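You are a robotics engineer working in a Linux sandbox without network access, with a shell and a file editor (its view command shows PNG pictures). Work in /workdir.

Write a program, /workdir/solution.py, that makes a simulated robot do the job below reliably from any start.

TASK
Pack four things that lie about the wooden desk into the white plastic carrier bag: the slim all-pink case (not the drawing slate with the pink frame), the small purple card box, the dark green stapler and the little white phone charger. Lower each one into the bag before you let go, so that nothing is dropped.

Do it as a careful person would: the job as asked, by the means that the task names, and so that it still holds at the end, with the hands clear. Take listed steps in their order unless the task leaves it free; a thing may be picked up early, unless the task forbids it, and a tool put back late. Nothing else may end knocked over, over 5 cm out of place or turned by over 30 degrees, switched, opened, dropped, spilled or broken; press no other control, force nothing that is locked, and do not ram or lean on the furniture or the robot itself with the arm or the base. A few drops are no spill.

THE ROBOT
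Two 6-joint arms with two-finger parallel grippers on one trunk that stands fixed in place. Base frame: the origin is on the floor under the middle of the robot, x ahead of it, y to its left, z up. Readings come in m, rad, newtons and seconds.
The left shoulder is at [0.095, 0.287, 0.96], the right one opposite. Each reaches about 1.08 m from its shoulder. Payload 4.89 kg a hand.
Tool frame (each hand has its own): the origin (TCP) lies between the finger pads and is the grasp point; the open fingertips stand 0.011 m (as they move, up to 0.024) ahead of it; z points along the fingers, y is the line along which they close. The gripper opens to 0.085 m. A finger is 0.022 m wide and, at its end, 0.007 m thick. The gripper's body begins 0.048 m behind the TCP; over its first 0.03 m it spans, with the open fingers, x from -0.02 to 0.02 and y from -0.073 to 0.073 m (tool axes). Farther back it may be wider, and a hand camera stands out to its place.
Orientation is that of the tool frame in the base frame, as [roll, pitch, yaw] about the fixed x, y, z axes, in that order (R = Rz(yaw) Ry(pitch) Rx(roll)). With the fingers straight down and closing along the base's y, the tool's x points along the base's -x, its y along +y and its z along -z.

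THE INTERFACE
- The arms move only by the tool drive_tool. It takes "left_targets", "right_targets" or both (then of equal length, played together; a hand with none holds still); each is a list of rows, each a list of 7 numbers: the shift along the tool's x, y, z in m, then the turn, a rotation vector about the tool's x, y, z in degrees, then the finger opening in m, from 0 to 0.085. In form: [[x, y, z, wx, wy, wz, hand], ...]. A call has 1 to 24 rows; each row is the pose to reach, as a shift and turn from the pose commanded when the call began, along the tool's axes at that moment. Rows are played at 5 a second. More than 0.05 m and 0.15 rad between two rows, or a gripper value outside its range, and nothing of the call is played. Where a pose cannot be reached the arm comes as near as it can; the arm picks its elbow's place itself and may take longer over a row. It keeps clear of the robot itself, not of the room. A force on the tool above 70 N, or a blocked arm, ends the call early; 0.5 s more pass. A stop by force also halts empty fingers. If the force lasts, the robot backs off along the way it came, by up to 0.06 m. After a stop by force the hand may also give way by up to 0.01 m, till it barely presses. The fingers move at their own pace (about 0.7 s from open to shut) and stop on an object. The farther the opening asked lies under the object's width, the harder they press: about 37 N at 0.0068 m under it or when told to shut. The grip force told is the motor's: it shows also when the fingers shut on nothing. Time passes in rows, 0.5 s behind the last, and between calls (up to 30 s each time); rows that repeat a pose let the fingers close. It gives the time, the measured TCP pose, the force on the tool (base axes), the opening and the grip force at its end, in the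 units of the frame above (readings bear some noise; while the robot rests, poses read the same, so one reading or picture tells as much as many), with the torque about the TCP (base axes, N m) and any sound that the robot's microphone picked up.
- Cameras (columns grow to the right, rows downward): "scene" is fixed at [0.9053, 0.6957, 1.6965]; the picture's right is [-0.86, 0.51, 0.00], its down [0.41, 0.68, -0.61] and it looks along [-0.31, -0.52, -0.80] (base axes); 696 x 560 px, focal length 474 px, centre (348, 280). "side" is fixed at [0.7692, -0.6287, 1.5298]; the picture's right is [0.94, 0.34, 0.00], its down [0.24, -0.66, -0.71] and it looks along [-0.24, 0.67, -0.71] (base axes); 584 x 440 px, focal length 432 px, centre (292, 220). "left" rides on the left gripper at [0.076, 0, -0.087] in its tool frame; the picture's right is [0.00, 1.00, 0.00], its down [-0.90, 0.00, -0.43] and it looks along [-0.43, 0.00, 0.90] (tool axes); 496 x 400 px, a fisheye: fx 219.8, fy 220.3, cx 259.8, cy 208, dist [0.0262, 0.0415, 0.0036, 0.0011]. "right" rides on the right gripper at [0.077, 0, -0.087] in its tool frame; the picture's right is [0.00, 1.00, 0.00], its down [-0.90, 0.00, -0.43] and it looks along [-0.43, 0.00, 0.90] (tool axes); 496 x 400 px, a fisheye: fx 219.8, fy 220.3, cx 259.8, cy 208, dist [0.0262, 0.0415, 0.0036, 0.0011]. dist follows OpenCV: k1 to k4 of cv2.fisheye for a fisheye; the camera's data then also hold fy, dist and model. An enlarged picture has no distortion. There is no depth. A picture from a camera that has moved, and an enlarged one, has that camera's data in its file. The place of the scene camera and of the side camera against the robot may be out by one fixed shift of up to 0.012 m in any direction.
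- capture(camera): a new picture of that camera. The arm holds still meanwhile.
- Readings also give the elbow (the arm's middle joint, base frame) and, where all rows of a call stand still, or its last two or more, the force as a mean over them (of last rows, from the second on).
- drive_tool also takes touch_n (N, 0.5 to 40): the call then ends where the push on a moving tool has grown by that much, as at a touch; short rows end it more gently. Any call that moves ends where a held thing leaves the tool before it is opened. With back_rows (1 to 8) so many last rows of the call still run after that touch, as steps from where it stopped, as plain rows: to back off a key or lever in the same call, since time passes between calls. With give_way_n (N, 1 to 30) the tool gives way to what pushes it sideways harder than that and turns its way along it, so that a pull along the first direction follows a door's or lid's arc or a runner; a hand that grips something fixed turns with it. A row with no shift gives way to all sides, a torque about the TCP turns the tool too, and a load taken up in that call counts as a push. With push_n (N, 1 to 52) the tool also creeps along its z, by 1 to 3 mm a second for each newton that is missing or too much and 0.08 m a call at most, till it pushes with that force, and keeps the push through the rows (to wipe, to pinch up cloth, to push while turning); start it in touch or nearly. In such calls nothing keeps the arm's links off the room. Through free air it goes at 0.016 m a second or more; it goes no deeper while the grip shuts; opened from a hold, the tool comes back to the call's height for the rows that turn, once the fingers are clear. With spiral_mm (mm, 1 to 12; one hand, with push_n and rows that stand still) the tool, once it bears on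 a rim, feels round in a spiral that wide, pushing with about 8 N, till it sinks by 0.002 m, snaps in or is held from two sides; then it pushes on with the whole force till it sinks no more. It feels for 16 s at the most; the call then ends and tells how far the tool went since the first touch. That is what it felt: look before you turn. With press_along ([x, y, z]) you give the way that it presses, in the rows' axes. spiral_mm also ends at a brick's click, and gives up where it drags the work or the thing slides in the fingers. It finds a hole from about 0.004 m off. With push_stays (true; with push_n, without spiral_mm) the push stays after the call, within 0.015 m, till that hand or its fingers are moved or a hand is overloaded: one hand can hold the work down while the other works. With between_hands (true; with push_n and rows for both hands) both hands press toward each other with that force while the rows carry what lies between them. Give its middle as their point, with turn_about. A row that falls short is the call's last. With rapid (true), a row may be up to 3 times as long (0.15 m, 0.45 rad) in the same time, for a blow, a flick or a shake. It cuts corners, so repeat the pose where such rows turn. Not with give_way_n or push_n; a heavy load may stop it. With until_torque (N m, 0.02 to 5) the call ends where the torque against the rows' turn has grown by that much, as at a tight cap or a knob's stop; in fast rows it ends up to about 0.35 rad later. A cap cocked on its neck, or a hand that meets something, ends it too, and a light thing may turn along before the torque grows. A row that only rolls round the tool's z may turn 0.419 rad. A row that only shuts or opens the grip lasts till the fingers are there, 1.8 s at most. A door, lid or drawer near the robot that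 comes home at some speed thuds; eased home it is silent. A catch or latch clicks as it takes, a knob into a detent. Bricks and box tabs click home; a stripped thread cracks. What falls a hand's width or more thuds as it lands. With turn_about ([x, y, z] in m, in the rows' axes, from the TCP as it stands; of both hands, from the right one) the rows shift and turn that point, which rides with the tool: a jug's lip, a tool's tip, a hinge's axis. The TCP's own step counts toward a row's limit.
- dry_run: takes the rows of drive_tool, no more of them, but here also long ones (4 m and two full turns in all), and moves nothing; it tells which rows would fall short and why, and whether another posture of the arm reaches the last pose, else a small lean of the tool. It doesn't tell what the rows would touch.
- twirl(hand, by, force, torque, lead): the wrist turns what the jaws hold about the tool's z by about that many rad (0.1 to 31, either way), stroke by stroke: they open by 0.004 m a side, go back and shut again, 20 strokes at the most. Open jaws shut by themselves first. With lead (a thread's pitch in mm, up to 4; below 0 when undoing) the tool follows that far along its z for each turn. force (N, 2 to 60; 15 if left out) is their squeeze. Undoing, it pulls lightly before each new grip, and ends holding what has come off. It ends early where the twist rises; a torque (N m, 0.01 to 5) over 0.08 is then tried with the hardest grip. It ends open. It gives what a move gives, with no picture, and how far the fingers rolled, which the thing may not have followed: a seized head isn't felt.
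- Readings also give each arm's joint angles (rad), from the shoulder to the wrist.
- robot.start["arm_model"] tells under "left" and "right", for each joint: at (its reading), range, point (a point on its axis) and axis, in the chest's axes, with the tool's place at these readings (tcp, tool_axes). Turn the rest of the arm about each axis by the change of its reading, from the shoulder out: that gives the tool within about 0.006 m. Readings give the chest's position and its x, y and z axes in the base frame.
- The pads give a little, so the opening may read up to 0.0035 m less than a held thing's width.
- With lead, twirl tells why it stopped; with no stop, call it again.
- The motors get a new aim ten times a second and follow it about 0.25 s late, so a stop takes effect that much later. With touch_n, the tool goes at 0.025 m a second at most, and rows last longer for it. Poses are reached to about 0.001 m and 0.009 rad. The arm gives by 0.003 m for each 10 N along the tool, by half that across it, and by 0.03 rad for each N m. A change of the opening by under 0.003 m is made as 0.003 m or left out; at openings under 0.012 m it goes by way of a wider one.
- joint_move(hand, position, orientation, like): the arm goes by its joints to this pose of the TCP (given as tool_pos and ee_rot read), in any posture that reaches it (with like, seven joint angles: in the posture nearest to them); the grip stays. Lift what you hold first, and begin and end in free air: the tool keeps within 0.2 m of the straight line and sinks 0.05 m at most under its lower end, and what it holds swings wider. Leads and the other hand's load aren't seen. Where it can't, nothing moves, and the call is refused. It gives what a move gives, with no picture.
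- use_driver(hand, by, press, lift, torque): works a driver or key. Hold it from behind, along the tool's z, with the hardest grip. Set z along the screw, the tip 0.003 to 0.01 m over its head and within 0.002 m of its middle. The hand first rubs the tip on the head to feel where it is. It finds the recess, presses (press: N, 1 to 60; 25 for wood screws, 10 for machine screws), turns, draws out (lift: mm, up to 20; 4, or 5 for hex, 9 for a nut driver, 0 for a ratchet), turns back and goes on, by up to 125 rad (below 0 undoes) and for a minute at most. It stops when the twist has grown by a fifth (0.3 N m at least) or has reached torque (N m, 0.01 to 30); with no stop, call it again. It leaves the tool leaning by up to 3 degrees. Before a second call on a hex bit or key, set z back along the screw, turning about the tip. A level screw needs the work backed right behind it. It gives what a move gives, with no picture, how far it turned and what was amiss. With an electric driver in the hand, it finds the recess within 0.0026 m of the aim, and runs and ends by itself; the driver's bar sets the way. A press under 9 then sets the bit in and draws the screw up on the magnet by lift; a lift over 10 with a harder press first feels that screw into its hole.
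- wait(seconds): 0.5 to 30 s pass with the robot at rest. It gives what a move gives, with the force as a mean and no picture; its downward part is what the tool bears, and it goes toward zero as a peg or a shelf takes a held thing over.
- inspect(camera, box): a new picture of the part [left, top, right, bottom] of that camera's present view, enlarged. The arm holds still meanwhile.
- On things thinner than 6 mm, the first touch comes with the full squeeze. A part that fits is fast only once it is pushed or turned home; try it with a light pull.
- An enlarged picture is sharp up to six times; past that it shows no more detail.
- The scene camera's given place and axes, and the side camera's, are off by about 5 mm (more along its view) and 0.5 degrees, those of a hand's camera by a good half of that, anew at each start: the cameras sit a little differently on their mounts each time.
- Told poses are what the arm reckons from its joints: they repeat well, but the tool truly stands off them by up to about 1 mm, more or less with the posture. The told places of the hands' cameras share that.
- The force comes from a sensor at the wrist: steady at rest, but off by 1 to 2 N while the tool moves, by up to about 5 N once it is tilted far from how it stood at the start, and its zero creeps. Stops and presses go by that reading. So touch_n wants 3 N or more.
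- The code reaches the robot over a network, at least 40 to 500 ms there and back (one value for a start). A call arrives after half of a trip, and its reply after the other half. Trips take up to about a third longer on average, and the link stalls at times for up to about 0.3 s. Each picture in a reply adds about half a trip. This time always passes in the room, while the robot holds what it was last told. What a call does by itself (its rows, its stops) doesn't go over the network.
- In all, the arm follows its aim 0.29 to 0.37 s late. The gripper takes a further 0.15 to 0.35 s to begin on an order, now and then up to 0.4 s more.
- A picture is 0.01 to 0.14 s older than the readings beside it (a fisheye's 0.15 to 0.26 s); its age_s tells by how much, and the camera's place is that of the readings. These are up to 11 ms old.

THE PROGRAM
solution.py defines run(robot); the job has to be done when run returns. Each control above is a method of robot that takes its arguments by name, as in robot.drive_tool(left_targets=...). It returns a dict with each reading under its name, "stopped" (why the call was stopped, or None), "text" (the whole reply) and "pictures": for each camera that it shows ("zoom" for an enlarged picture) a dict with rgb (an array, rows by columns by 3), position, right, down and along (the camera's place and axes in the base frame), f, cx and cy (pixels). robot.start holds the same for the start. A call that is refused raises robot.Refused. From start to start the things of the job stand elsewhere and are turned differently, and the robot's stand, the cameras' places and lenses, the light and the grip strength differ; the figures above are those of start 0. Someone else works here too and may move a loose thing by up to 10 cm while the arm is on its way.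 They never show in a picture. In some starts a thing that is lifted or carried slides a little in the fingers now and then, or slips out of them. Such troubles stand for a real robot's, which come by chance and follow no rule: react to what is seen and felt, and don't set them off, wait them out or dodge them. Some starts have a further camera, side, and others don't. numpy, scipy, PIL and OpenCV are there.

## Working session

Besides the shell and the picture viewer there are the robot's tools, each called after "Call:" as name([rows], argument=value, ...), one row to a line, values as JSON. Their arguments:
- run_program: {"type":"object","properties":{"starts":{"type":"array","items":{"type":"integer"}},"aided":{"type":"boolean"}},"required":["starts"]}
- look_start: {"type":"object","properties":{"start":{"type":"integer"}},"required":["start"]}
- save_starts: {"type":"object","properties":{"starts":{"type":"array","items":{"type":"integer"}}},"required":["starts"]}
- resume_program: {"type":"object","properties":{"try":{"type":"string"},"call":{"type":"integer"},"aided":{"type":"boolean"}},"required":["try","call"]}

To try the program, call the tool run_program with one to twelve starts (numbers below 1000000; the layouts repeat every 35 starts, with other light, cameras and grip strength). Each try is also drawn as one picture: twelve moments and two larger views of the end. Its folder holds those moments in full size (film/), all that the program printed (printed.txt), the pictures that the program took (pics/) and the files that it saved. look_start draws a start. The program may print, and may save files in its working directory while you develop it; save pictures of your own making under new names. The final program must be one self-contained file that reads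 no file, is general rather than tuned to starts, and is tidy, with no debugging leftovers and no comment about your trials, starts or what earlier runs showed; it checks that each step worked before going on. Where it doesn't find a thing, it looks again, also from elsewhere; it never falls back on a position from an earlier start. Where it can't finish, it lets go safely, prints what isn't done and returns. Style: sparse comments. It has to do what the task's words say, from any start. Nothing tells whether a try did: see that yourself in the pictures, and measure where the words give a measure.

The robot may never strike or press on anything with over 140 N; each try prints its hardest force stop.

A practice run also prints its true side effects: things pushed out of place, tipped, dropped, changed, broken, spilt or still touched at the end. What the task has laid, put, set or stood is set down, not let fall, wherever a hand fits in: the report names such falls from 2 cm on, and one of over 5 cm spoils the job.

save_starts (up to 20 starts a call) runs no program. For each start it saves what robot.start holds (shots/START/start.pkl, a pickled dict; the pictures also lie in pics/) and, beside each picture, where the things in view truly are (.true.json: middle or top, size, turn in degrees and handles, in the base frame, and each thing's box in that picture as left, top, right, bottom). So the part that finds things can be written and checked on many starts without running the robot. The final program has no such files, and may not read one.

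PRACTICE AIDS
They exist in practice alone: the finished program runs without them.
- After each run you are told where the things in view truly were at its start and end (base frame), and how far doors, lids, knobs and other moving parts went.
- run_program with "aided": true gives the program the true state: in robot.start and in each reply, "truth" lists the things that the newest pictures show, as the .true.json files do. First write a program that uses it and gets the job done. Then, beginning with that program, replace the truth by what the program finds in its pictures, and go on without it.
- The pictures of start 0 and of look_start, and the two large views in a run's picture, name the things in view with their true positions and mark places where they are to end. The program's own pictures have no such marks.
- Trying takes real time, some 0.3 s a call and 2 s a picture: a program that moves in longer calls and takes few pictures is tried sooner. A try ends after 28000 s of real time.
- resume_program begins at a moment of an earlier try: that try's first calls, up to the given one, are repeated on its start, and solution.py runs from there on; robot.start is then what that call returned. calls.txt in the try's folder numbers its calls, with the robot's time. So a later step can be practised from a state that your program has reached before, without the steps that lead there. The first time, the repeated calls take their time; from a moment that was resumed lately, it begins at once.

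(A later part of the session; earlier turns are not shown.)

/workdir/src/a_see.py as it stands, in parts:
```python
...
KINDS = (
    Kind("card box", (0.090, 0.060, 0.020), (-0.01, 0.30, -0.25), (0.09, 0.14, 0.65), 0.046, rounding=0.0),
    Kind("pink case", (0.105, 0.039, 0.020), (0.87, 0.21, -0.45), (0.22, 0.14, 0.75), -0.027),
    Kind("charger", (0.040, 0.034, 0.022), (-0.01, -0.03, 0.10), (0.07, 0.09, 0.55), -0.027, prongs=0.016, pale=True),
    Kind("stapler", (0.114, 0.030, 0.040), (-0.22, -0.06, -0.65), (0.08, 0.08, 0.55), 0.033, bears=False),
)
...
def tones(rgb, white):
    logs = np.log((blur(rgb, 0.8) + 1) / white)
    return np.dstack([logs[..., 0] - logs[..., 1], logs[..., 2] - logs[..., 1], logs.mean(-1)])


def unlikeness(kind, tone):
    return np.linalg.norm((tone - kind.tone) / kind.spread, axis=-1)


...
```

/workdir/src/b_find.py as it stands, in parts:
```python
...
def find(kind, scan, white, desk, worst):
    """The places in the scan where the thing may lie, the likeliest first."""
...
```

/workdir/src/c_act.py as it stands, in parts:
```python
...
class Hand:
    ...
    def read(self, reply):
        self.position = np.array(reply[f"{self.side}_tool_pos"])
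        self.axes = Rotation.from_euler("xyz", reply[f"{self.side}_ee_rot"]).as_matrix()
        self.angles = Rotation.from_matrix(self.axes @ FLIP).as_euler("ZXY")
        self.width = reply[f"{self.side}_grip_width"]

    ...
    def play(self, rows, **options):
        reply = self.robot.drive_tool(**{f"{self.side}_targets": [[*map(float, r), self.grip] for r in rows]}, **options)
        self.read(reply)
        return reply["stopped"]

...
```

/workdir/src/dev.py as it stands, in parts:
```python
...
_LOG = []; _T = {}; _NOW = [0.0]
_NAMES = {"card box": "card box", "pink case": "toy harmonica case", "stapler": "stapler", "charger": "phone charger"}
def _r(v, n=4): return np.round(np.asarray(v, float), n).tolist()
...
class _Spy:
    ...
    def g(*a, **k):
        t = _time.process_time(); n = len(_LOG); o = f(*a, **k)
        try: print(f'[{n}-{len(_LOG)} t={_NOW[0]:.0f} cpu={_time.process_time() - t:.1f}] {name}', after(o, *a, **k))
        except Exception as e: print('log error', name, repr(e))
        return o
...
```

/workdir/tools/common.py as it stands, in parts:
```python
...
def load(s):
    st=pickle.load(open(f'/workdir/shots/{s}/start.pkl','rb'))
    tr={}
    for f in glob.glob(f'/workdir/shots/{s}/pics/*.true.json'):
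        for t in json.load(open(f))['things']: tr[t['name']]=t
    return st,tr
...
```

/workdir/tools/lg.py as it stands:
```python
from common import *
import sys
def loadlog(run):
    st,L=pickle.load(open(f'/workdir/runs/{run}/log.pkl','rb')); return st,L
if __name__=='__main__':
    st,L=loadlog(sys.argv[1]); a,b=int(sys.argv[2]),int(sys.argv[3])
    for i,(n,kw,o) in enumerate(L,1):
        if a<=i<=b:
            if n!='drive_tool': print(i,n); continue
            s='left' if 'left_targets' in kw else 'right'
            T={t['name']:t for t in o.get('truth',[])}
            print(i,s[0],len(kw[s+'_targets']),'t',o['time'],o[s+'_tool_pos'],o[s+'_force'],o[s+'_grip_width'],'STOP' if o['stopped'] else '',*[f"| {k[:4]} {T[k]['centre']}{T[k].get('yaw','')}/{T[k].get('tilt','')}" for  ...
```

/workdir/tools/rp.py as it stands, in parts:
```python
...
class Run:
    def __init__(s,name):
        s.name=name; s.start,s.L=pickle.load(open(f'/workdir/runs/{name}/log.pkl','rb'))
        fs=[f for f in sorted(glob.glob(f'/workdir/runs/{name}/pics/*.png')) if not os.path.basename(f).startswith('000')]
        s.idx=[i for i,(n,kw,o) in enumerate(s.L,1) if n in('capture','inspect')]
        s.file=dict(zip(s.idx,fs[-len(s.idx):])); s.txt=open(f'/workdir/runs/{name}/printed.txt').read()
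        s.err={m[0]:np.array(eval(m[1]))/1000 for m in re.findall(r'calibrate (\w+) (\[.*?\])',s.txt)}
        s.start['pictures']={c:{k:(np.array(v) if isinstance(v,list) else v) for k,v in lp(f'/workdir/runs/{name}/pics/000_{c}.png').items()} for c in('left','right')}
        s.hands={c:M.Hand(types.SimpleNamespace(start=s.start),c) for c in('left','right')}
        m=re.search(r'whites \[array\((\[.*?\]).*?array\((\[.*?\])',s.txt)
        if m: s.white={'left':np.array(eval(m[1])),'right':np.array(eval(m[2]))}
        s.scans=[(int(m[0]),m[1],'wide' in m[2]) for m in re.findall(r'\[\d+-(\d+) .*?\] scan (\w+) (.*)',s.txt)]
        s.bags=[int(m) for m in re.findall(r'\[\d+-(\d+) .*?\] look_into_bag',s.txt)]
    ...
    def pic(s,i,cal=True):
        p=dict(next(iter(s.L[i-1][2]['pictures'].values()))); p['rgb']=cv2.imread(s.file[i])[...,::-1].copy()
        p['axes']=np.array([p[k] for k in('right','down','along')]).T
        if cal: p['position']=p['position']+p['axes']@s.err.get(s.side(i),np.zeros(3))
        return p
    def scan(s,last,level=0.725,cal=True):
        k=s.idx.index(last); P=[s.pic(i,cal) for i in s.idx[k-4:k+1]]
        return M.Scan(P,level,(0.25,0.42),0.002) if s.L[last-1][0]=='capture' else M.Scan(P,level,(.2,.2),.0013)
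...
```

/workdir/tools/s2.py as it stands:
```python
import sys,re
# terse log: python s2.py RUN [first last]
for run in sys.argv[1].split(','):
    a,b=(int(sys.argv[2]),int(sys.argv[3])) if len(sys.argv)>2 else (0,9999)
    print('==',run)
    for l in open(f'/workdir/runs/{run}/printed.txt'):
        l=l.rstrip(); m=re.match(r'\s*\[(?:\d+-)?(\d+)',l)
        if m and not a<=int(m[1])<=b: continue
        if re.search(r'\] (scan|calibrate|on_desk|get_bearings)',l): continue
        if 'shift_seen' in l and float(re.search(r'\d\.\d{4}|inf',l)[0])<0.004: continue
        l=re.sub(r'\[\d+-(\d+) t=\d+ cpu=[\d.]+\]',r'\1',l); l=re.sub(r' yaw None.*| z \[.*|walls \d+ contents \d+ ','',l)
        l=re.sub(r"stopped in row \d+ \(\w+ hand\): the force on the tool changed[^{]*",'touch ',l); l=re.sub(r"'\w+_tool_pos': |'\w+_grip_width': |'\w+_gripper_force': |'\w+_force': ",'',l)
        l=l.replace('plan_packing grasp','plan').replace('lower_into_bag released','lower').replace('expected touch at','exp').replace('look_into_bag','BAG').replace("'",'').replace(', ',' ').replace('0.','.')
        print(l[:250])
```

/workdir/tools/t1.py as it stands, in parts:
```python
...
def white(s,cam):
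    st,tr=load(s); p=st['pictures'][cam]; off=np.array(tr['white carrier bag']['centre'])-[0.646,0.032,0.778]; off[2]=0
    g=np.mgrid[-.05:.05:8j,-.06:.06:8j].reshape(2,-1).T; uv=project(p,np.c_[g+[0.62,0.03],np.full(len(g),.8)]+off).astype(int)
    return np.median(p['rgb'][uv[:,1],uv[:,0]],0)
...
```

```bash
cd /workdir && python tools/s2.py 010_start7 0 230;  python tools/s2.py 010_start8 0 230; python tools/s2.py 010_start2
```

```text
== 010_start7
48 BAG mouth [.651 .029] top .915 seen [] TRUE [.696 .032 .778]
58 plan yaw .62 tilt .0 open .076 tips [.0075 .0 .003] cost 1.1 | spot [.678 .075 .741] yaw -.30 roll .35 cost 8.6 risk 3.7 clr {wall: [17 26 35 14 19 12] cont: [48 72 39 40 112 38]}
  [63] STOP touch {[.7102 .5826 .7845] [.0 .5 .6] .0765 .3}
63 pick False width .0765 at [.7102 .5826 .7845] TRUE [.752 .542 .76] yaw 3.0 tilt 0
85 plan yaw .53 tilt .0 open .076 tips [.0 .0 .003] cost .1 | spot [.681 .075 .741] yaw -.30 roll .35 cost 7.5 risk 3.5 clr {wall: [18 28 35 18 16 13] cont: [52 75 42 41 117 35]}
92 pick True width .0598 at [.751 .5421 .7927] TRUE [.751 .542 .78] yaw 3.0 tilt 1
  [99] STOP touch {[.6797 .0687 .7607] [.4 -.7 .3] .0598 38.1}
102 lower True exp [.679 .0676 .7617] TRUE [.682 .076 .74] yaw -18.0 tilt 0
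112 BAG mouth [.652 .029] top .917 seen [card box] TRUE [.696 .032 .778]
123 plan yaw -1.57 tilt .2 open .055 tips [-.03 .0 .0053] cost 8.2 | spot [.661 .001 .733] yaw .00 roll -.14 cost 15.2 risk 5.7 clr {wall: [19 12 29 20 22 12] cont: [12 47 95 77 101 11]}
130 pick True width .036 at [.6295 -.1557 .775] TRUE [.627 -.18 .758] yaw -9.0 tilt 1
  [136] STOP touch {[.6355 .0052 .7585] [-.3 -.5 .4] .036 39.0}
139 lower True exp [.6353 .0051 .7608] TRUE [.66 .001 .74] yaw .0 tilt 0
149 BAG mouth [.649 .028] top .919 seen [pink case card box] TRUE [.695 .033 .776]
159 plan yaw .00 tilt .0 open .050 tips [.0 .0 .003] cost .1 | spot [.637 .0 .747] yaw -.60 roll -.07 cost 11.3 risk 3.0 clr {wall: [39 15 49 32 13 15]}
166 pick True width .034 at [.7136 -.2838 .7685] TRUE [.72 -.283 .756] yaw -9.0 tilt 0
  [172] STOP touch {[.6378 .002 .7748] [-1.2 -.1 2.1] .034 38.7}
175 lower True exp [.638 .0019 .7734] TRUE [.642 -.002 .761] yaw -124.0 tilt 0
185 BAG mouth [.648 .028] top .916 seen [pink case card box] TRUE [.695 .033 .776]
196 plan yaw 1.57 tilt .0 open .046 tips [-.0075 .0 .018] cost .9 | spot [.671 .071 .752] yaw .30 roll .28 cost 42.4 risk 15.8 clr {wall: [12 12 38 22 53 9] cont: [58 24 105 112 96 16]}
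203 pick True width .0269 at [.679 .3612 .8122] TRUE [.679 .369 .782] yaw -9.0 tilt 0
  [209] STOP touch {[.6675 .0583 .7942] [.2 -.8 2.1] .0269 39.2}
212 lower True exp [.667 .0582 .7922] TRUE [.674 .068 .762] yaw -16.0 tilt 0
222 BAG mouth [.648 .029] top .918 seen [pink case stapler card box] TRUE [.695 .033 .776]
Not packed: charger
== 010_start8
48 BAG mouth [.652 .03] top .913 seen [] TRUE [.696 .032 .778]
58 plan yaw -.93 tilt .0 open .076 tips [.0 .0 .003] cost .2 | spot [.682 .076 .741] yaw -.30 roll .35 cost 8.8 risk 4.7 clr {wall: [17 28 34 18 14 12] cont: [23 75 43 41 102 36]}
65 pick True width .06 at [.7008 .5476 .7931] TRUE [.701 .547 .78] yaw -54.0 tilt 1
  [71] STOP touch {[.68 .0685 .7608] [-.6 1.6 .5] .06 23.6}
74 lower True exp [.6798 .0685 .7616] TRUE [.682 .076 .74] yaw -18.0 tilt 0
84 BAG mouth [.653 .027] top .918 seen [card box] TRUE [.696 .032 .778]
95 plan yaw -1.57 tilt .1 open .055 tips [-.03 .0 .0045] cost 5.8 | spot [.665 -.001 .735] yaw .15 roll -.21 cost 12.9 risk 5.0 clr {wall: [15 15 36 29 17 12] cont: [13 48 95 80 101 5]}
102 pick True width .036 at [.6287 -.1545 .7763] TRUE [.628 -.18 .758] yaw -89.0 tilt 1
  [108] STOP touch {[.6385 .0007 .7614] [-.2 -.4 1.3] .036 23.5}
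111 lower True exp [.638 .0007 .7609] TRUE [.665 -.001 .74] yaw 8.0 tilt 0
121 BAG mouth [.653 .024] top .920 seen [pink case card box] TRUE [.696 .032 .776]
131 plan yaw .09 tilt -.1 open .050 tips [.0 .0 .0045] cost 9.1 | spot [.641 -.003 .75] yaw -.15 roll -.07 cost 22.2 risk 5.7 clr {wall: [19 11 25 49 9 20]}
138 pick True width .0341 at [.7602 -.2712 .7751] TRUE [.773 -.269 .756] yaw -85.0 tilt 1
  [144] STOP touch {[.6386 -.0005 .7815] [-.3 -.2 .0] .0341 23.9}
147 lower True exp [.6377 -.0007 .7776] TRUE [.649 -.001 .761] yaw -10.0 tilt 0
157 BAG mouth [.652 .027] top .923 seen [pink case card box] TRUE [.696 .032 .776]
Not packed: charger
== 010_start2
48 BAG mouth [.701 .027] top .913 seen [] TRUE [.746 .032 .778]
58 plan yaw .68 tilt .0 open .076 tips [.0 .0 .003] cost .1 | spot [.725 .073 .739] yaw -.15 roll .35 cost 9.4 risk 5.8 clr {wall: [22 22 34 17 17 10] cont: [57 73 43 37 119 35]}
65 pick True width .0599 at [.8279 .549 .7929] TRUE [.829 .55 .78] yaw 4.0 tilt 0
  [72] STOP touch {[.7242 .0647 .761] [1.4 .5 .3] .0599 2.1}
75 lower True exp [.7244 .0652 .7597] TRUE [.726 .074 .74] yaw -5.0 tilt 0
85 BAG mouth [.698 .027] top .916 seen [card box] TRUE [.746 .032 .777]
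96 plan yaw -1.57 tilt .1 open .055 tips [-.03 .0 .0045] cost 6.0 | spot [.71 -.001 .733] yaw .15 roll -.21 cost 12.3 risk 4.3 clr {wall: [19 12 27 30 21 11] cont: [7 44 57 48 98 9]}
103 pick True width .0363 at [.6776 -.1532 .776] TRUE [.677 -.181 .758] yaw -89.0 tilt 1
  [109] STOP touch {[.6831 .0012 .7602] [-1.0 -.9 3.3] .0363 19.8}
112 lower True exp [.6831 .0008 .7585] TRUE [.711 -.001 .74] yaw 7.0 tilt 0
122 BAG mouth [.691 .023] top .917 seen [pink case card box] TRUE [.743 .031 .775]
132 plan yaw .08 tilt -.2 open .050 tips [.0 .0 .0053] cost 13.3 | spot [.688 -.004 .751] yaw -.45 roll -.07 cost 28.0 risk 5.8 clr {wall: [21 9 27 46 14 20]}
139 pick True width .034 at [.8097 -.2704 .7687] TRUE [.823 -.269 .753] yaw -86.0 tilt 1
  [145] STOP touch {[.6844 -.0006 .7773] [-1.4 .1 2.1] .034 19.4}
148 lower True exp [.6843 -.0003 .7803] TRUE [.695 -.006 .761] yaw -117.0 tilt 0
158 BAG mouth [.693 .023] top .916 seen [pink case card box] TRUE [.743 .032 .775]
169 plan yaw -1.57 tilt -.1 open .046 tips [-.0075 .0 .0188] cost 1.2 | spot [.715 .074 .754] yaw .30 roll .35 cost 34.5 risk 1.9 clr {wall: [10 14 35 28 53 12] cont: [50 19 98 104 89 24]}
176 pick True width .0266 at [.7278 .3788 .8108] TRUE [.728 .369 .782] yaw -9.0 tilt 0
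  [182] STOP touch {[.7095 .0585 .7916] [.9 .4 -.7] .0266 19.6}
185 lower True exp [.7102 .0574 .7935] TRUE [.717 .066 .762] yaw 16.0 tilt 0
195 BAG mouth [.691 .023] top .916 seen [pink case card box stapler] TRUE [.743 .031 .776]
All four things are in the bag.
```

```bash
cd /workdir && sed -i "s/.replace('0\.','.')/; l=re.sub(r'(?<![0-9])0\\\\.','.',l)/" tools/s2.py && python tools/lg.py 010_start3 177 187 | cut -c1-260; python - <<'E'
import pickle
st,L=pickle.load(open('/workdir/runs/010_start3/log.pkl','rb'))
for i in range(177,188):
    for t in L[i-1][2].get('truth',[]):
        if t['name']=='white carrier bag': print(i,t.get('top_z'),t['corners'])
E
```

```text
177 l 8 t 339.2 [0.6296, 0.403, 1.0153] [0.6, 0.0, -1.4] 0.0268  | whit [0.644, 0.082, 0.776]/ | card [0.633, 0.126, 0.74]-17.0/0 | toy  [0.612, 0.048, 0.74]-3.0/0 | stap [0.63, 0.419, 0.988]-90.0/0 | phon [0.592, 0.048, 0.761]-116.0/0
178 l 13 t 342.7 [0.6257, 0.0457, 1.0141] [-0.2, 0.0, -0.8] 0.0268  | whit [0.644, 0.082, 0.776]/ | card [0.633, 0.126, 0.74]-17.0/0 | toy  [0.612, 0.048, 0.74]-3.0/0 | stap [0.639, 0.057, 0.989]-163.0/16 | phon [0.592, 0.048, 0.761]-116.0/0
179 capture
180 l 24 t 349.0 [0.6159, 0.0764, 0.8999] [-0.3, -0.4, -0.4] 0.0268  | whit [0.644, 0.082, 0.776]/ | card [0.633, 0.126, 0.74]-17.0/0 | toy  [0.612, 0.048, 0.74]-3.0/0 | stap [0.629, 0.088, 0.874]-163.0/16 | phon [0.592, 0.048, 0.761]-116.0/0
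181 l 21 t 354.1 [0.6084, 0.1033, 0.8044] [-0.1, -0.5, -0.8] 0.0268  | whit [0.644, 0.082, 0.776]/ | card [0.633, 0.126, 0.74]-17.0/0 | toy  [0.612, 0.049, 0.74]-3.0/0 | stap [0.622, 0.115, 0.779]-163.0/16 | phon [0.592, 0.048, 0.761]-116.0/0
182 l 24 t 357.2 [0.6075, 0.107, 0.7901] [0.7, -0.8, 3.3] 0.0268 STOP | whit [0.643, 0.082, 0.775]/ | card [0.636, 0.135, 0.74]-27.0/1 | toy  [0.611, 0.049, 0.74]-4.0/0 | stap [0.622, 0.119, 0.765]-163.0/16 | phon [0.591, 0.049, 0.761]-116.0/0
183 l 1 t 359.5 [0.6076, 0.1072, 0.7904] [0.3, -0.3, 0.5] 0.0377  | whit [0.643, 0.082, 0.775]/ | card [0.637, 0.135, 0.74]-26.0/0 | toy  [0.611, 0.049, 0.74]-4.0/0 | stap [0.623, 0.119, 0.762]-158.0/0 | phon [0.592, 0.049, 0.761]-117.0/0
184 l 6 t 361.6 [0.6109, 0.0972, 0.827] [0.4, -0.4, -0.2] 0.0377  | whit [0.642, 0.08, 0.772]/ | card [0.637, 0.135, 0.74]-25.0/0 | toy  [0.613, 0.049, 0.74]-4.0/0 | stap [0.623, 0.119, 0.762]-158.0/0 | phon [0.593, 0.049, 0.761]-117.0/0
185 l 15 t 365.5 [0.627, 0.0447, 1.0147] [0.1, 0.0, -0.1] 0.0377  | whit [0.642, 0.079, 0.771]/ | card [0.638, 0.136, 0.74]-25.0/0 | toy  [0.614, 0.049, 0.74]-4.0/0 | stap [0.624, 0.12, 0.762]-158.0/0 | phon [0.594, 0.049, 0.761]-117.0/0
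186 l 6 t 367.6 [0.6372, 0.0777, 1.0288] [0.7, -0.4, -0.1] 0.0377  | whit [0.642, 0.079, 0.771]/ | card [0.638, 0.136, 0.74]-25.0/0 | toy  [0.615, 0.049, 0.74]-4.0/0 | stap [0.624, 0.12, 0.762]-158.0/0 | phon [0.595, 0.049, 0.761]-117.0/0
187 inspect
177 0.92 [[0.786, 0.062, 0.742], [0.688, 0.211, 0.779], [0.492, 0.15, 0.821], [0.57, -0.044, 0.762]]
178 0.92 [[0.786, 0.062, 0.742], [0.688, 0.211, 0.779], [0.492, 0.15, 0.821], [0.57, -0.044, 0.762]]
179 0.92 [[0.786, 0.062, 0.742], [0.688, 0.211, 0.779], [0.492, 0.15, 0.821], [0.57, -0.044, 0.762]]
180 0.92 [[0.786, 0.062, 0.742], [0.688, 0.211, 0.779], [0.492, 0.15, 0.821], [0.57, -0.044, 0.762]]
181 0.92 [[0.786, 0.062, 0.742], [0.688, 0.211, 0.779], [0.492, 0.15, 0.821], [0.57, -0.044, 0.762]]
182 0.917 [[0.787, 0.062, 0.742], [0.691, 0.214, 0.777], [0.489, 0.153, 0.815], [0.57, -0.044, 0.763]]
183 0.91 [[0.787, 0.061, 0.742], [0.691, 0.215, 0.778], [0.487, 0.155, 0.812], [0.571, -0.043, 0.763]]
184 0.887 [[0.787, 0.062, 0.743], [0.693, 0.218, 0.774], [0.493, 0.156, 0.815], [0.57, -0.043, 0.763]]
185 0.875 [[0.788, 0.061, 0.743], [0.692, 0.216, 0.777], [0.488, 0.158, 0.807], [0.571, -0.042, 0.764]]
186 0.875 [[0.788, 0.061, 0.743], [0.692, 0.216, 0.777], [0.488, 0.158, 0.807], [0.571, -0.042, 0.764]]
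187 0.875 [[0.788, 0.061, 0.743], [0.692, 0.216, 0.777], [0.488, 0.158, 0.807], [0.571, -0.042, 0.764]]
```

View /workdir/runs/010_start3/film.png

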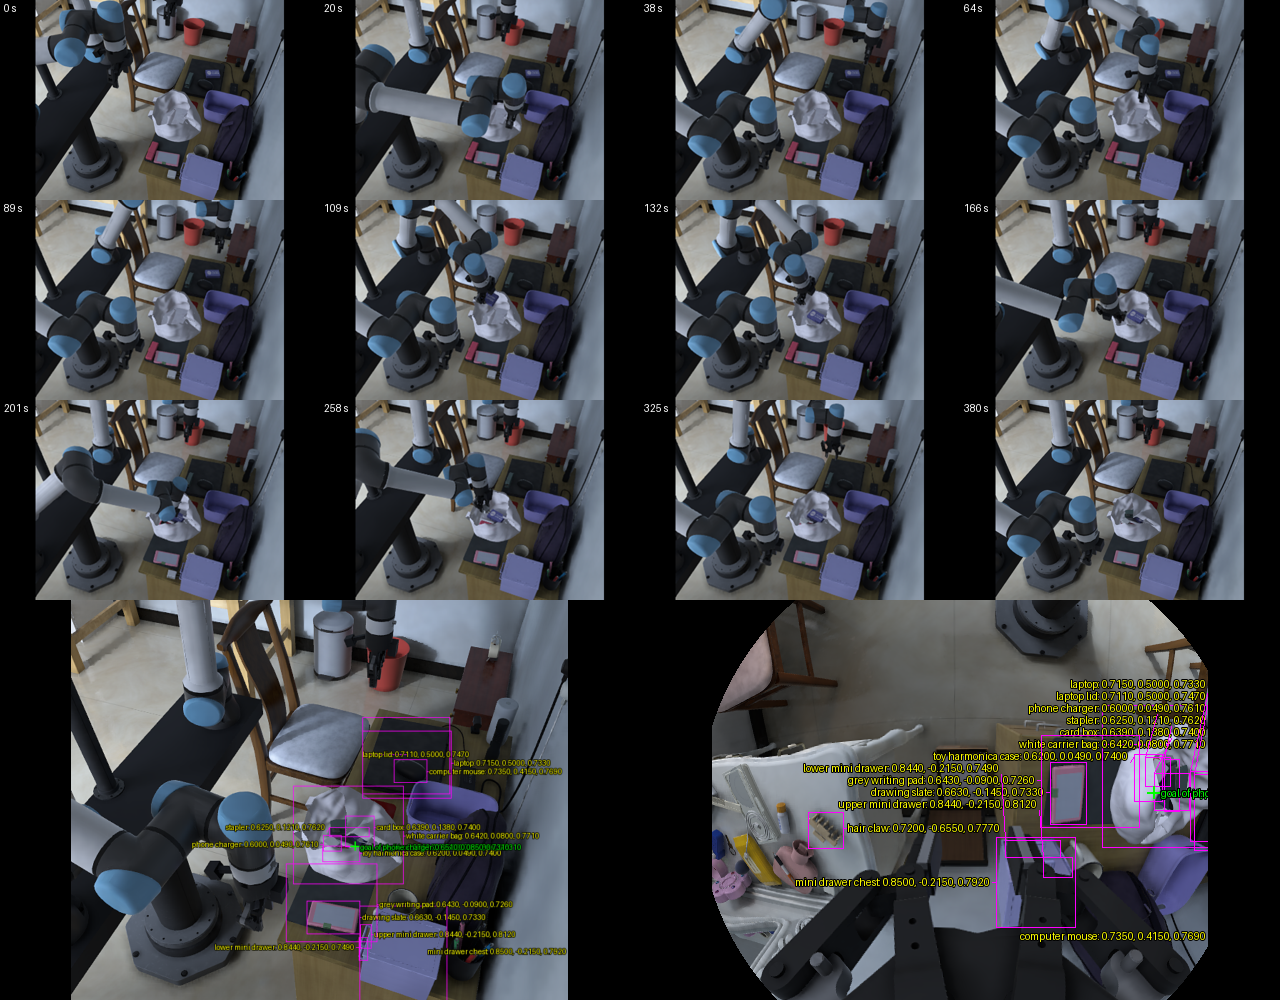

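```bash
cd /workdir/tools && cat > t10.py <<'E'
from rp import *
names=('card box','toy harmonica case','phone charger','stapler')
for name in sys.argv[1:]:
    st,L=pickle.load(open(f'/workdir/runs/{name}/log.pkl','rb')); txt=open(f'/workdir/runs/{name}/printed.txt').read()
    def truth(i):
        T={t['name']:t for t in st.get('truth',[])}
        for n,kw,o in L[:i]:
            for t in o.get('truth',[]): T[t['name']]=t
        return T
    for m in re.finditer(r'\[(\d+)-(\d+) [^\]]*\] lower_into_bag released True expected touch at (\[.*?\]) TRUE (\[.*?\])',txt):
        a,b=int(m[1]),int(m[2]); exp=eval(m[3])
        rel=[i for i in range(a+1,b+1) if L[i-1][0]=='drive_tool' and len(next(v for k,v in L[i-1][1].items() if 'targets' in k))==1][-1]
        s='left' if 'left_targets' in L[rel-1][1] else 'right'; o=L[rel-2][2]
        T0,T1,T2=truth(a+2),truth(rel-1),truth(b); who=min(names,key=lambda k:np.linalg.norm(np.subtract(T2[k]['centre'],eval(m[4]))))
        out=f"{name[4:]:8s} {who[:5]} dz {1000*(o[s+'_tool_pos'][2]-exp[2]):+.1f} tilt {T1[who].get('tilt')}>{T2[who].get('tilt')} own {np.round(1000*np.subtract(T2[who]['centre'],T1[who]['centre'])).astype(int).tolist()} top {T0['white carrier bag']['top_z']}>{T2['white carrier bag']['top_z']}"
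        for k in names:
            if k!=who and np.linalg.norm(np.subtract(T0[k]['centre'],T0['white carrier bag']['centre']))<.12:
                d1=np.round(1000*np.subtract(T1[k]['centre'],T0[k]['centre'])[:2]).astype(int).tolist(); d2=np.round(1000*np.subtract(T2[k]['centre'],T1[k]['centre'])[:2]).astype(int).tolist()
                out+=f" | {k[:4]} {d1} {d2}"
        print(out.replace(', ',' '))
E
python t10.py 009_start0 009_start9 009_start20 009_start24 010_start2 010_start3 010_start4 010_start5 010_start7 010_start8 | sort -k2,2 -s
```

```text
start0   card  dz +1.6 tilt 20>0 own [1 3 -9] top 0.915>0.917
start9   card  dz -0.9 tilt 20>0 own [1 2 -9] top 0.915>0.917
start2   card  dz +1.3 tilt 20>0 own [0 5 -9] top 0.915>0.917
start3   card  dz +0.6 tilt 20>0 own [2 6 -9] top 0.915>0.918
start4   card  dz -1.1 tilt 20>0 own [1 3 -9] top 0.915>0.919
start5   card  dz +1.3 tilt 20>0 own [1 4 -9] top 0.915>0.917
start7   card  dz -1.0 tilt 20>0 own [1 4 -9] top 0.915>0.917
start8   card  dz -0.8 tilt 20>0 own [1 3 -9] top 0.915>0.917
start0   phone dz +2.7 tilt 12>0 own [0 0 -3] top 0.921>0.921 | card [0 0] [0 0] | toy  [1 0] [0 0]
start9   phone dz +1.1 tilt 4>0 own [0 -1 -1] top 0.921>0.921 | card [0 0] [0 0] | toy  [0 0] [0 1]
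start2   phone dz -3.0 tilt 4>0 own [0 1 -1] top 0.919>0.919 | card [0 1] [0 0] | toy  [1 0] [0 0]
start3   phone dz -3.5 tilt 0>0 own [0 1 1] top 0.92>0.92 | card [0 1] [0 0] | toy  [1 0] [0 0]
start4   phone dz -1.1 tilt 4>0 own [-1 1 -1] top 0.918>0.918 | card [0 0] [0 0] | toy  [1 0] [0 1]
start5   phone dz +2.2 tilt 8>0 own [0 1 -2] top 0.92>0.92 | card [0 0] [0 0] | toy  [1 0] [0 1]
start7   phone dz +1.4 tilt 5>0 own [0 0 -1] top 0.921>0.921 | card [1 0] [-1 0] | toy  [1 0] [0 1]
start8   phone dz +3.9 tilt 4>0 own [-1 2 -1] top 0.922>0.922 | card [0 0] [0 0] | toy  [0 0] [-1 1]
start0   stapl dz -0.1 tilt 16>45 own [-1 -20 -16] top 0.921>0.92 | card [4 11] [0 6] | toy  [0 1] [-3 1] | phon [0 1] [-5 -11]
start9   stapl dz +1.4 tilt 16>0 own [-1 -3 -3] top 0.921>0.921 | card [0 1] [0 -1] | toy  [0 0] [-1 0] | phon [0 0] [-1 0]
start2   stapl dz -1.9 tilt 20>0 own [1 -5 -3] top 0.919>0.917 | card [-10 -4] [1 -4] | toy  [0 1] [0 0] | phon [0 1] [0 0]
start3   stapl dz +0.5 tilt 16>0 own [2 1 -3] top 0.92>0.875 | card [3 9] [2 1] | toy  [-1 1] [3 0] | phon [-1 1] [3 0]
start4   stapl dz +20.1 tilt 8>17 own [39 10 -27] top 0.861>0.863 | card [0 0] [1 2] | toy  [-1 -1] [-3 2] | phon [-3 -4] [-4 1]
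start7   stapl dz +2.0 tilt 16>0 own [1 -1 -3] top 0.921>0.921 | card [6 4] [0 0] | toy  [0 1] [0 0] | phon [0 1] [0 1]
start8   stapl dz -4.4 tilt 15>0 own [0 -2 -4] top 0.922>0.922 | card [0 1] [0 0] | toy  [0 1] [0 0] | phon [0 2] [0 1]
start0   toy h dz -0.3 tilt 8>0 own [-1 0 -2] top 0.917>0.921 | card [0 0] [0 0]
start9   toy h dz -0.9 tilt 8>0 own [0 -1 -2] top 0.917>0.921 | card [0 0] [0 1]
start2   toy h dz +1.7 tilt 12>0 own [0 -2 -3] top 0.917>0.919 | card [-1 0] [0 0]
start3   toy h dz -2.8 tilt 11>0 own [-1 2 -3] top 0.918>0.92 | card [0 0] [0 0]
start4   toy h dz -1.0 tilt 12>0 own [-1 -1 -3] top 0.919>0.918 | card [0 0] [0 0]
start5   toy h dz +4.5 tilt 8>0 own [-1 -1 -2] top 0.917>0.92 | card [0 0] [0 0]
start7   toy h dz -2.3 tilt 8>0 own [0 -1 -2] top 0.917>0.921 | card [0 1] [0 0]
start8   toy h dz +0.5 tilt 12>0 own [0 -2 -3] top 0.917>0.922 | card [1 0] [0 0]
start20  card  dz +0.6 tilt 20>0 own [1 4 -9] top 0.915>0.916
start24  card  dz +2.2 tilt 20>0 own [1 6 -9] top 0.915>0.917
start20  phone dz +3.3 tilt 12>0 own [1 2 -3] top 0.922>0.922 | card [0 0] [0 0] | toy  [1 0] [1 2]
start24  phone dz -1.4 tilt 12>0 own [0 -2 -23] top 0.92>0.919 | card [0 0] [0 0] | toy  [13 -43] [0 0]
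start20  stapl dz +1.9 tilt 20>0 own [-1 -2 -4] top 0.922>0.919 | card [1 4] [0 0] | toy  [-1 0] [0 0] | phon [1 4] [0 0]
start24  stapl dz +1.5 tilt 20>0 own [-2 -2 -4] top 0.919>0.919 | card [1 1] [0 1] | toy  [0 0] [0 0] | phon [1 0] [0 0]
start20  toy h dz +0.4 tilt 8>0 own [0 -1 -2] top 0.916>0.922 | card [0 0] [0 0]
start24  toy h dz -0.8 tilt 8>0 own [0 -1 -2] top 0.917>0.92 | card [0 0] [0 0]
```

```bash
cd /workdir/tools && cat > t11.py <<'E'
from rp import *
# cache the scans that hold charger candidates
import os
os.makedirs('/tmp/sc',exist_ok=True)
k=M.KINDS[2]
for name in sys.argv[1:]:
    r=Run(name)
    ms=sorted({int(m[0]) for m in re.findall(r'\[\d+-(\d+) [^\]]*\] on_desk charger: \[\'charger.*?misfit ([\d.]+)',r.txt) if float(m[1])<3.0})
    for last,side,wide in r.scans:
        if last in ms and not wide:
            sc=r.scan(last); T=r.truth(last)['phone charger']['centre']
            pickle.dump((sc,r.white[side],T),open(f'/tmp/sc/{name}_{last}.pkl','wb'))
E
python t11.py 009_start0 009_start9 009_start20 009_start24 010_start2 010_start3 010_start4 010_start5 010_start7 010_start8; ls /tmp/sc | wc -l; du -sh /tmp/sc
cat > t12.py <<'E'
from rp import *
k=M.KINDS[2]; tiles=[]
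for f in sorted(glob.glob('/tmp/sc/*.pkl')):
    sc,w,T=pickle.load(open(f,'rb'))
    for th in M.find(k,sc,w,.725,float(sys.argv[1])):
        true=np.linalg.norm(th.foot[:2]-T[:2])<.03
        top=th.foot+[0,0,th.size[2]-.005]; g=sc.eye+(top-sc.eye)*(sc.eye[2]-sc.level)/(sc.eye[2]-top[2])
        c=(g[:2]-sc.ground[0,0,:2])/sc.step
        im=cv2.getRectSubPix(np.clip(sc.rgb/w*150,0,255).astype(np.uint8),(80,80),(float(c[1]),float(c[0])))
        im=cv2.resize(im,(120,120)); cv2.putText(im,f"{'T' if true else 'F'}{th.misfit:.1f} z{th.foot[2]:.3f}",(1,10),0,.38,(0,255,0) if true else (255,60,60),1)
        tiles.append((th.misfit,im))
tiles=[t for _,t in sorted(tiles,key=lambda t:t[0])][:60]; tiles+=[tiles[0]*0]*(-len(tiles)%10)
cv2.imwrite('/workdir/viz/a.png',np.vstack([np.hstack(tiles[i:i+10]) for i in range(0,len(tiles),10)])[...,::-1])
E
python t12.py 3.0
```

```text
51
342M	/tmp/sc
```

View /workdir/viz/a.png

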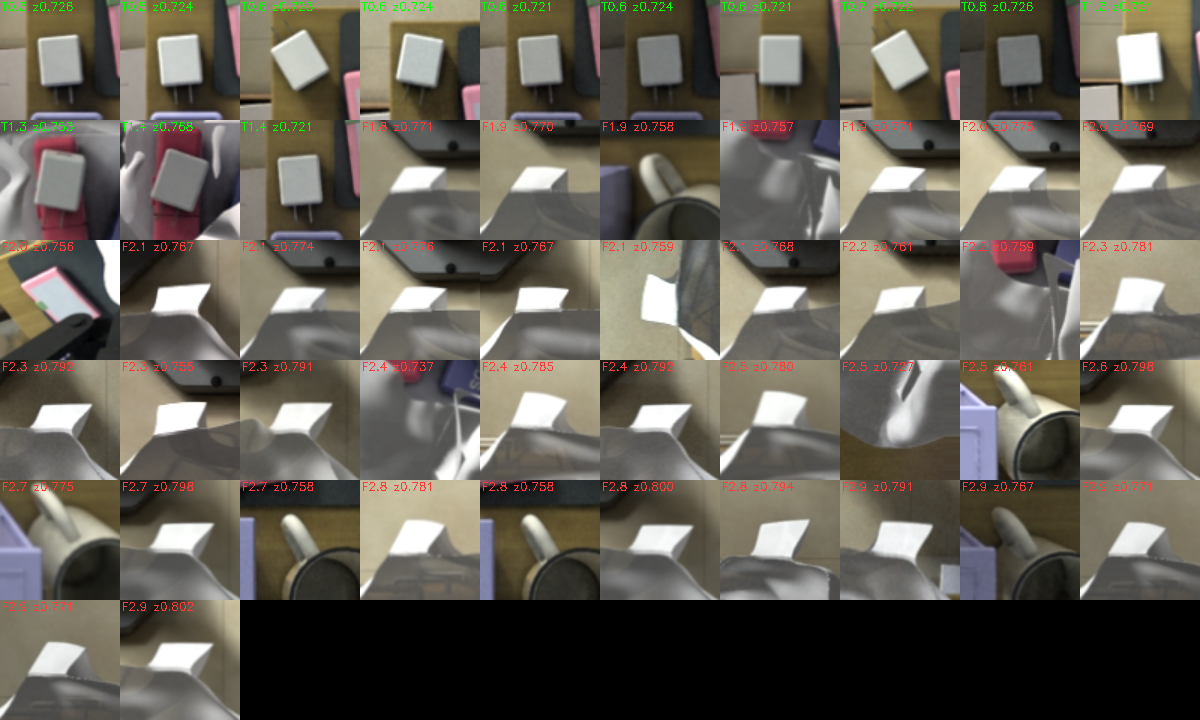

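```bash
cd /workdir/tools && cat > t13.py <<'E'
from rp import *
k=M.KINDS[2]; tiles=[]
for name,i in (('009_start20',141),('009_start20',180),('009_start24',141),('010_start3',142),('010_start8',141)):
    r=Run(name); i=min((j for j in r.idx if r.L[j-1][0]=='capture'),key=lambda j:abs(j-i)); p=r.pic(i); h=r.hands[r.side(i)]; h.read(r.L[i-2][2]); w=r.white[h.side]
    im=p['rgb'][120:330,150:370].copy()
    u=M.unlikeness(k,M.tones(p['rgb'].astype(np.float32),w))[120:330,150:370]
    tiles.append(np.vstack([im,np.dstack([(u<1.7)*255]*3).astype(np.uint8)]))
    print(name,i,w,M.tones(p['rgb'].astype(np.float32),w)[225,260])
cv2.imwrite('/workdir/viz/a.png',np.hstack(tiles)[...,::-1])
E
python t13.py
```

```text
009_start20 141 [ 89.36804  96.72473 109.48535] [-0.02045998 -0.03774753  0.10704973]
009_start20 180 [ 89.36804  96.72473 109.48535] [-0.01024517 -0.05490425 -0.18876628]
009_start24 141 [101.41138  111.456055 130.98413 ] [-0.09733368  0.04822427 -0.93743579]
010_start3 142 [111.88965  120.967285 143.71509 ] [-0.02339898 -0.02958558 -0.52385012]
010_start8 141 [111.43591 117.44397 127.62048] [-0.0339175  -0.02208842 -0.32305265]
```

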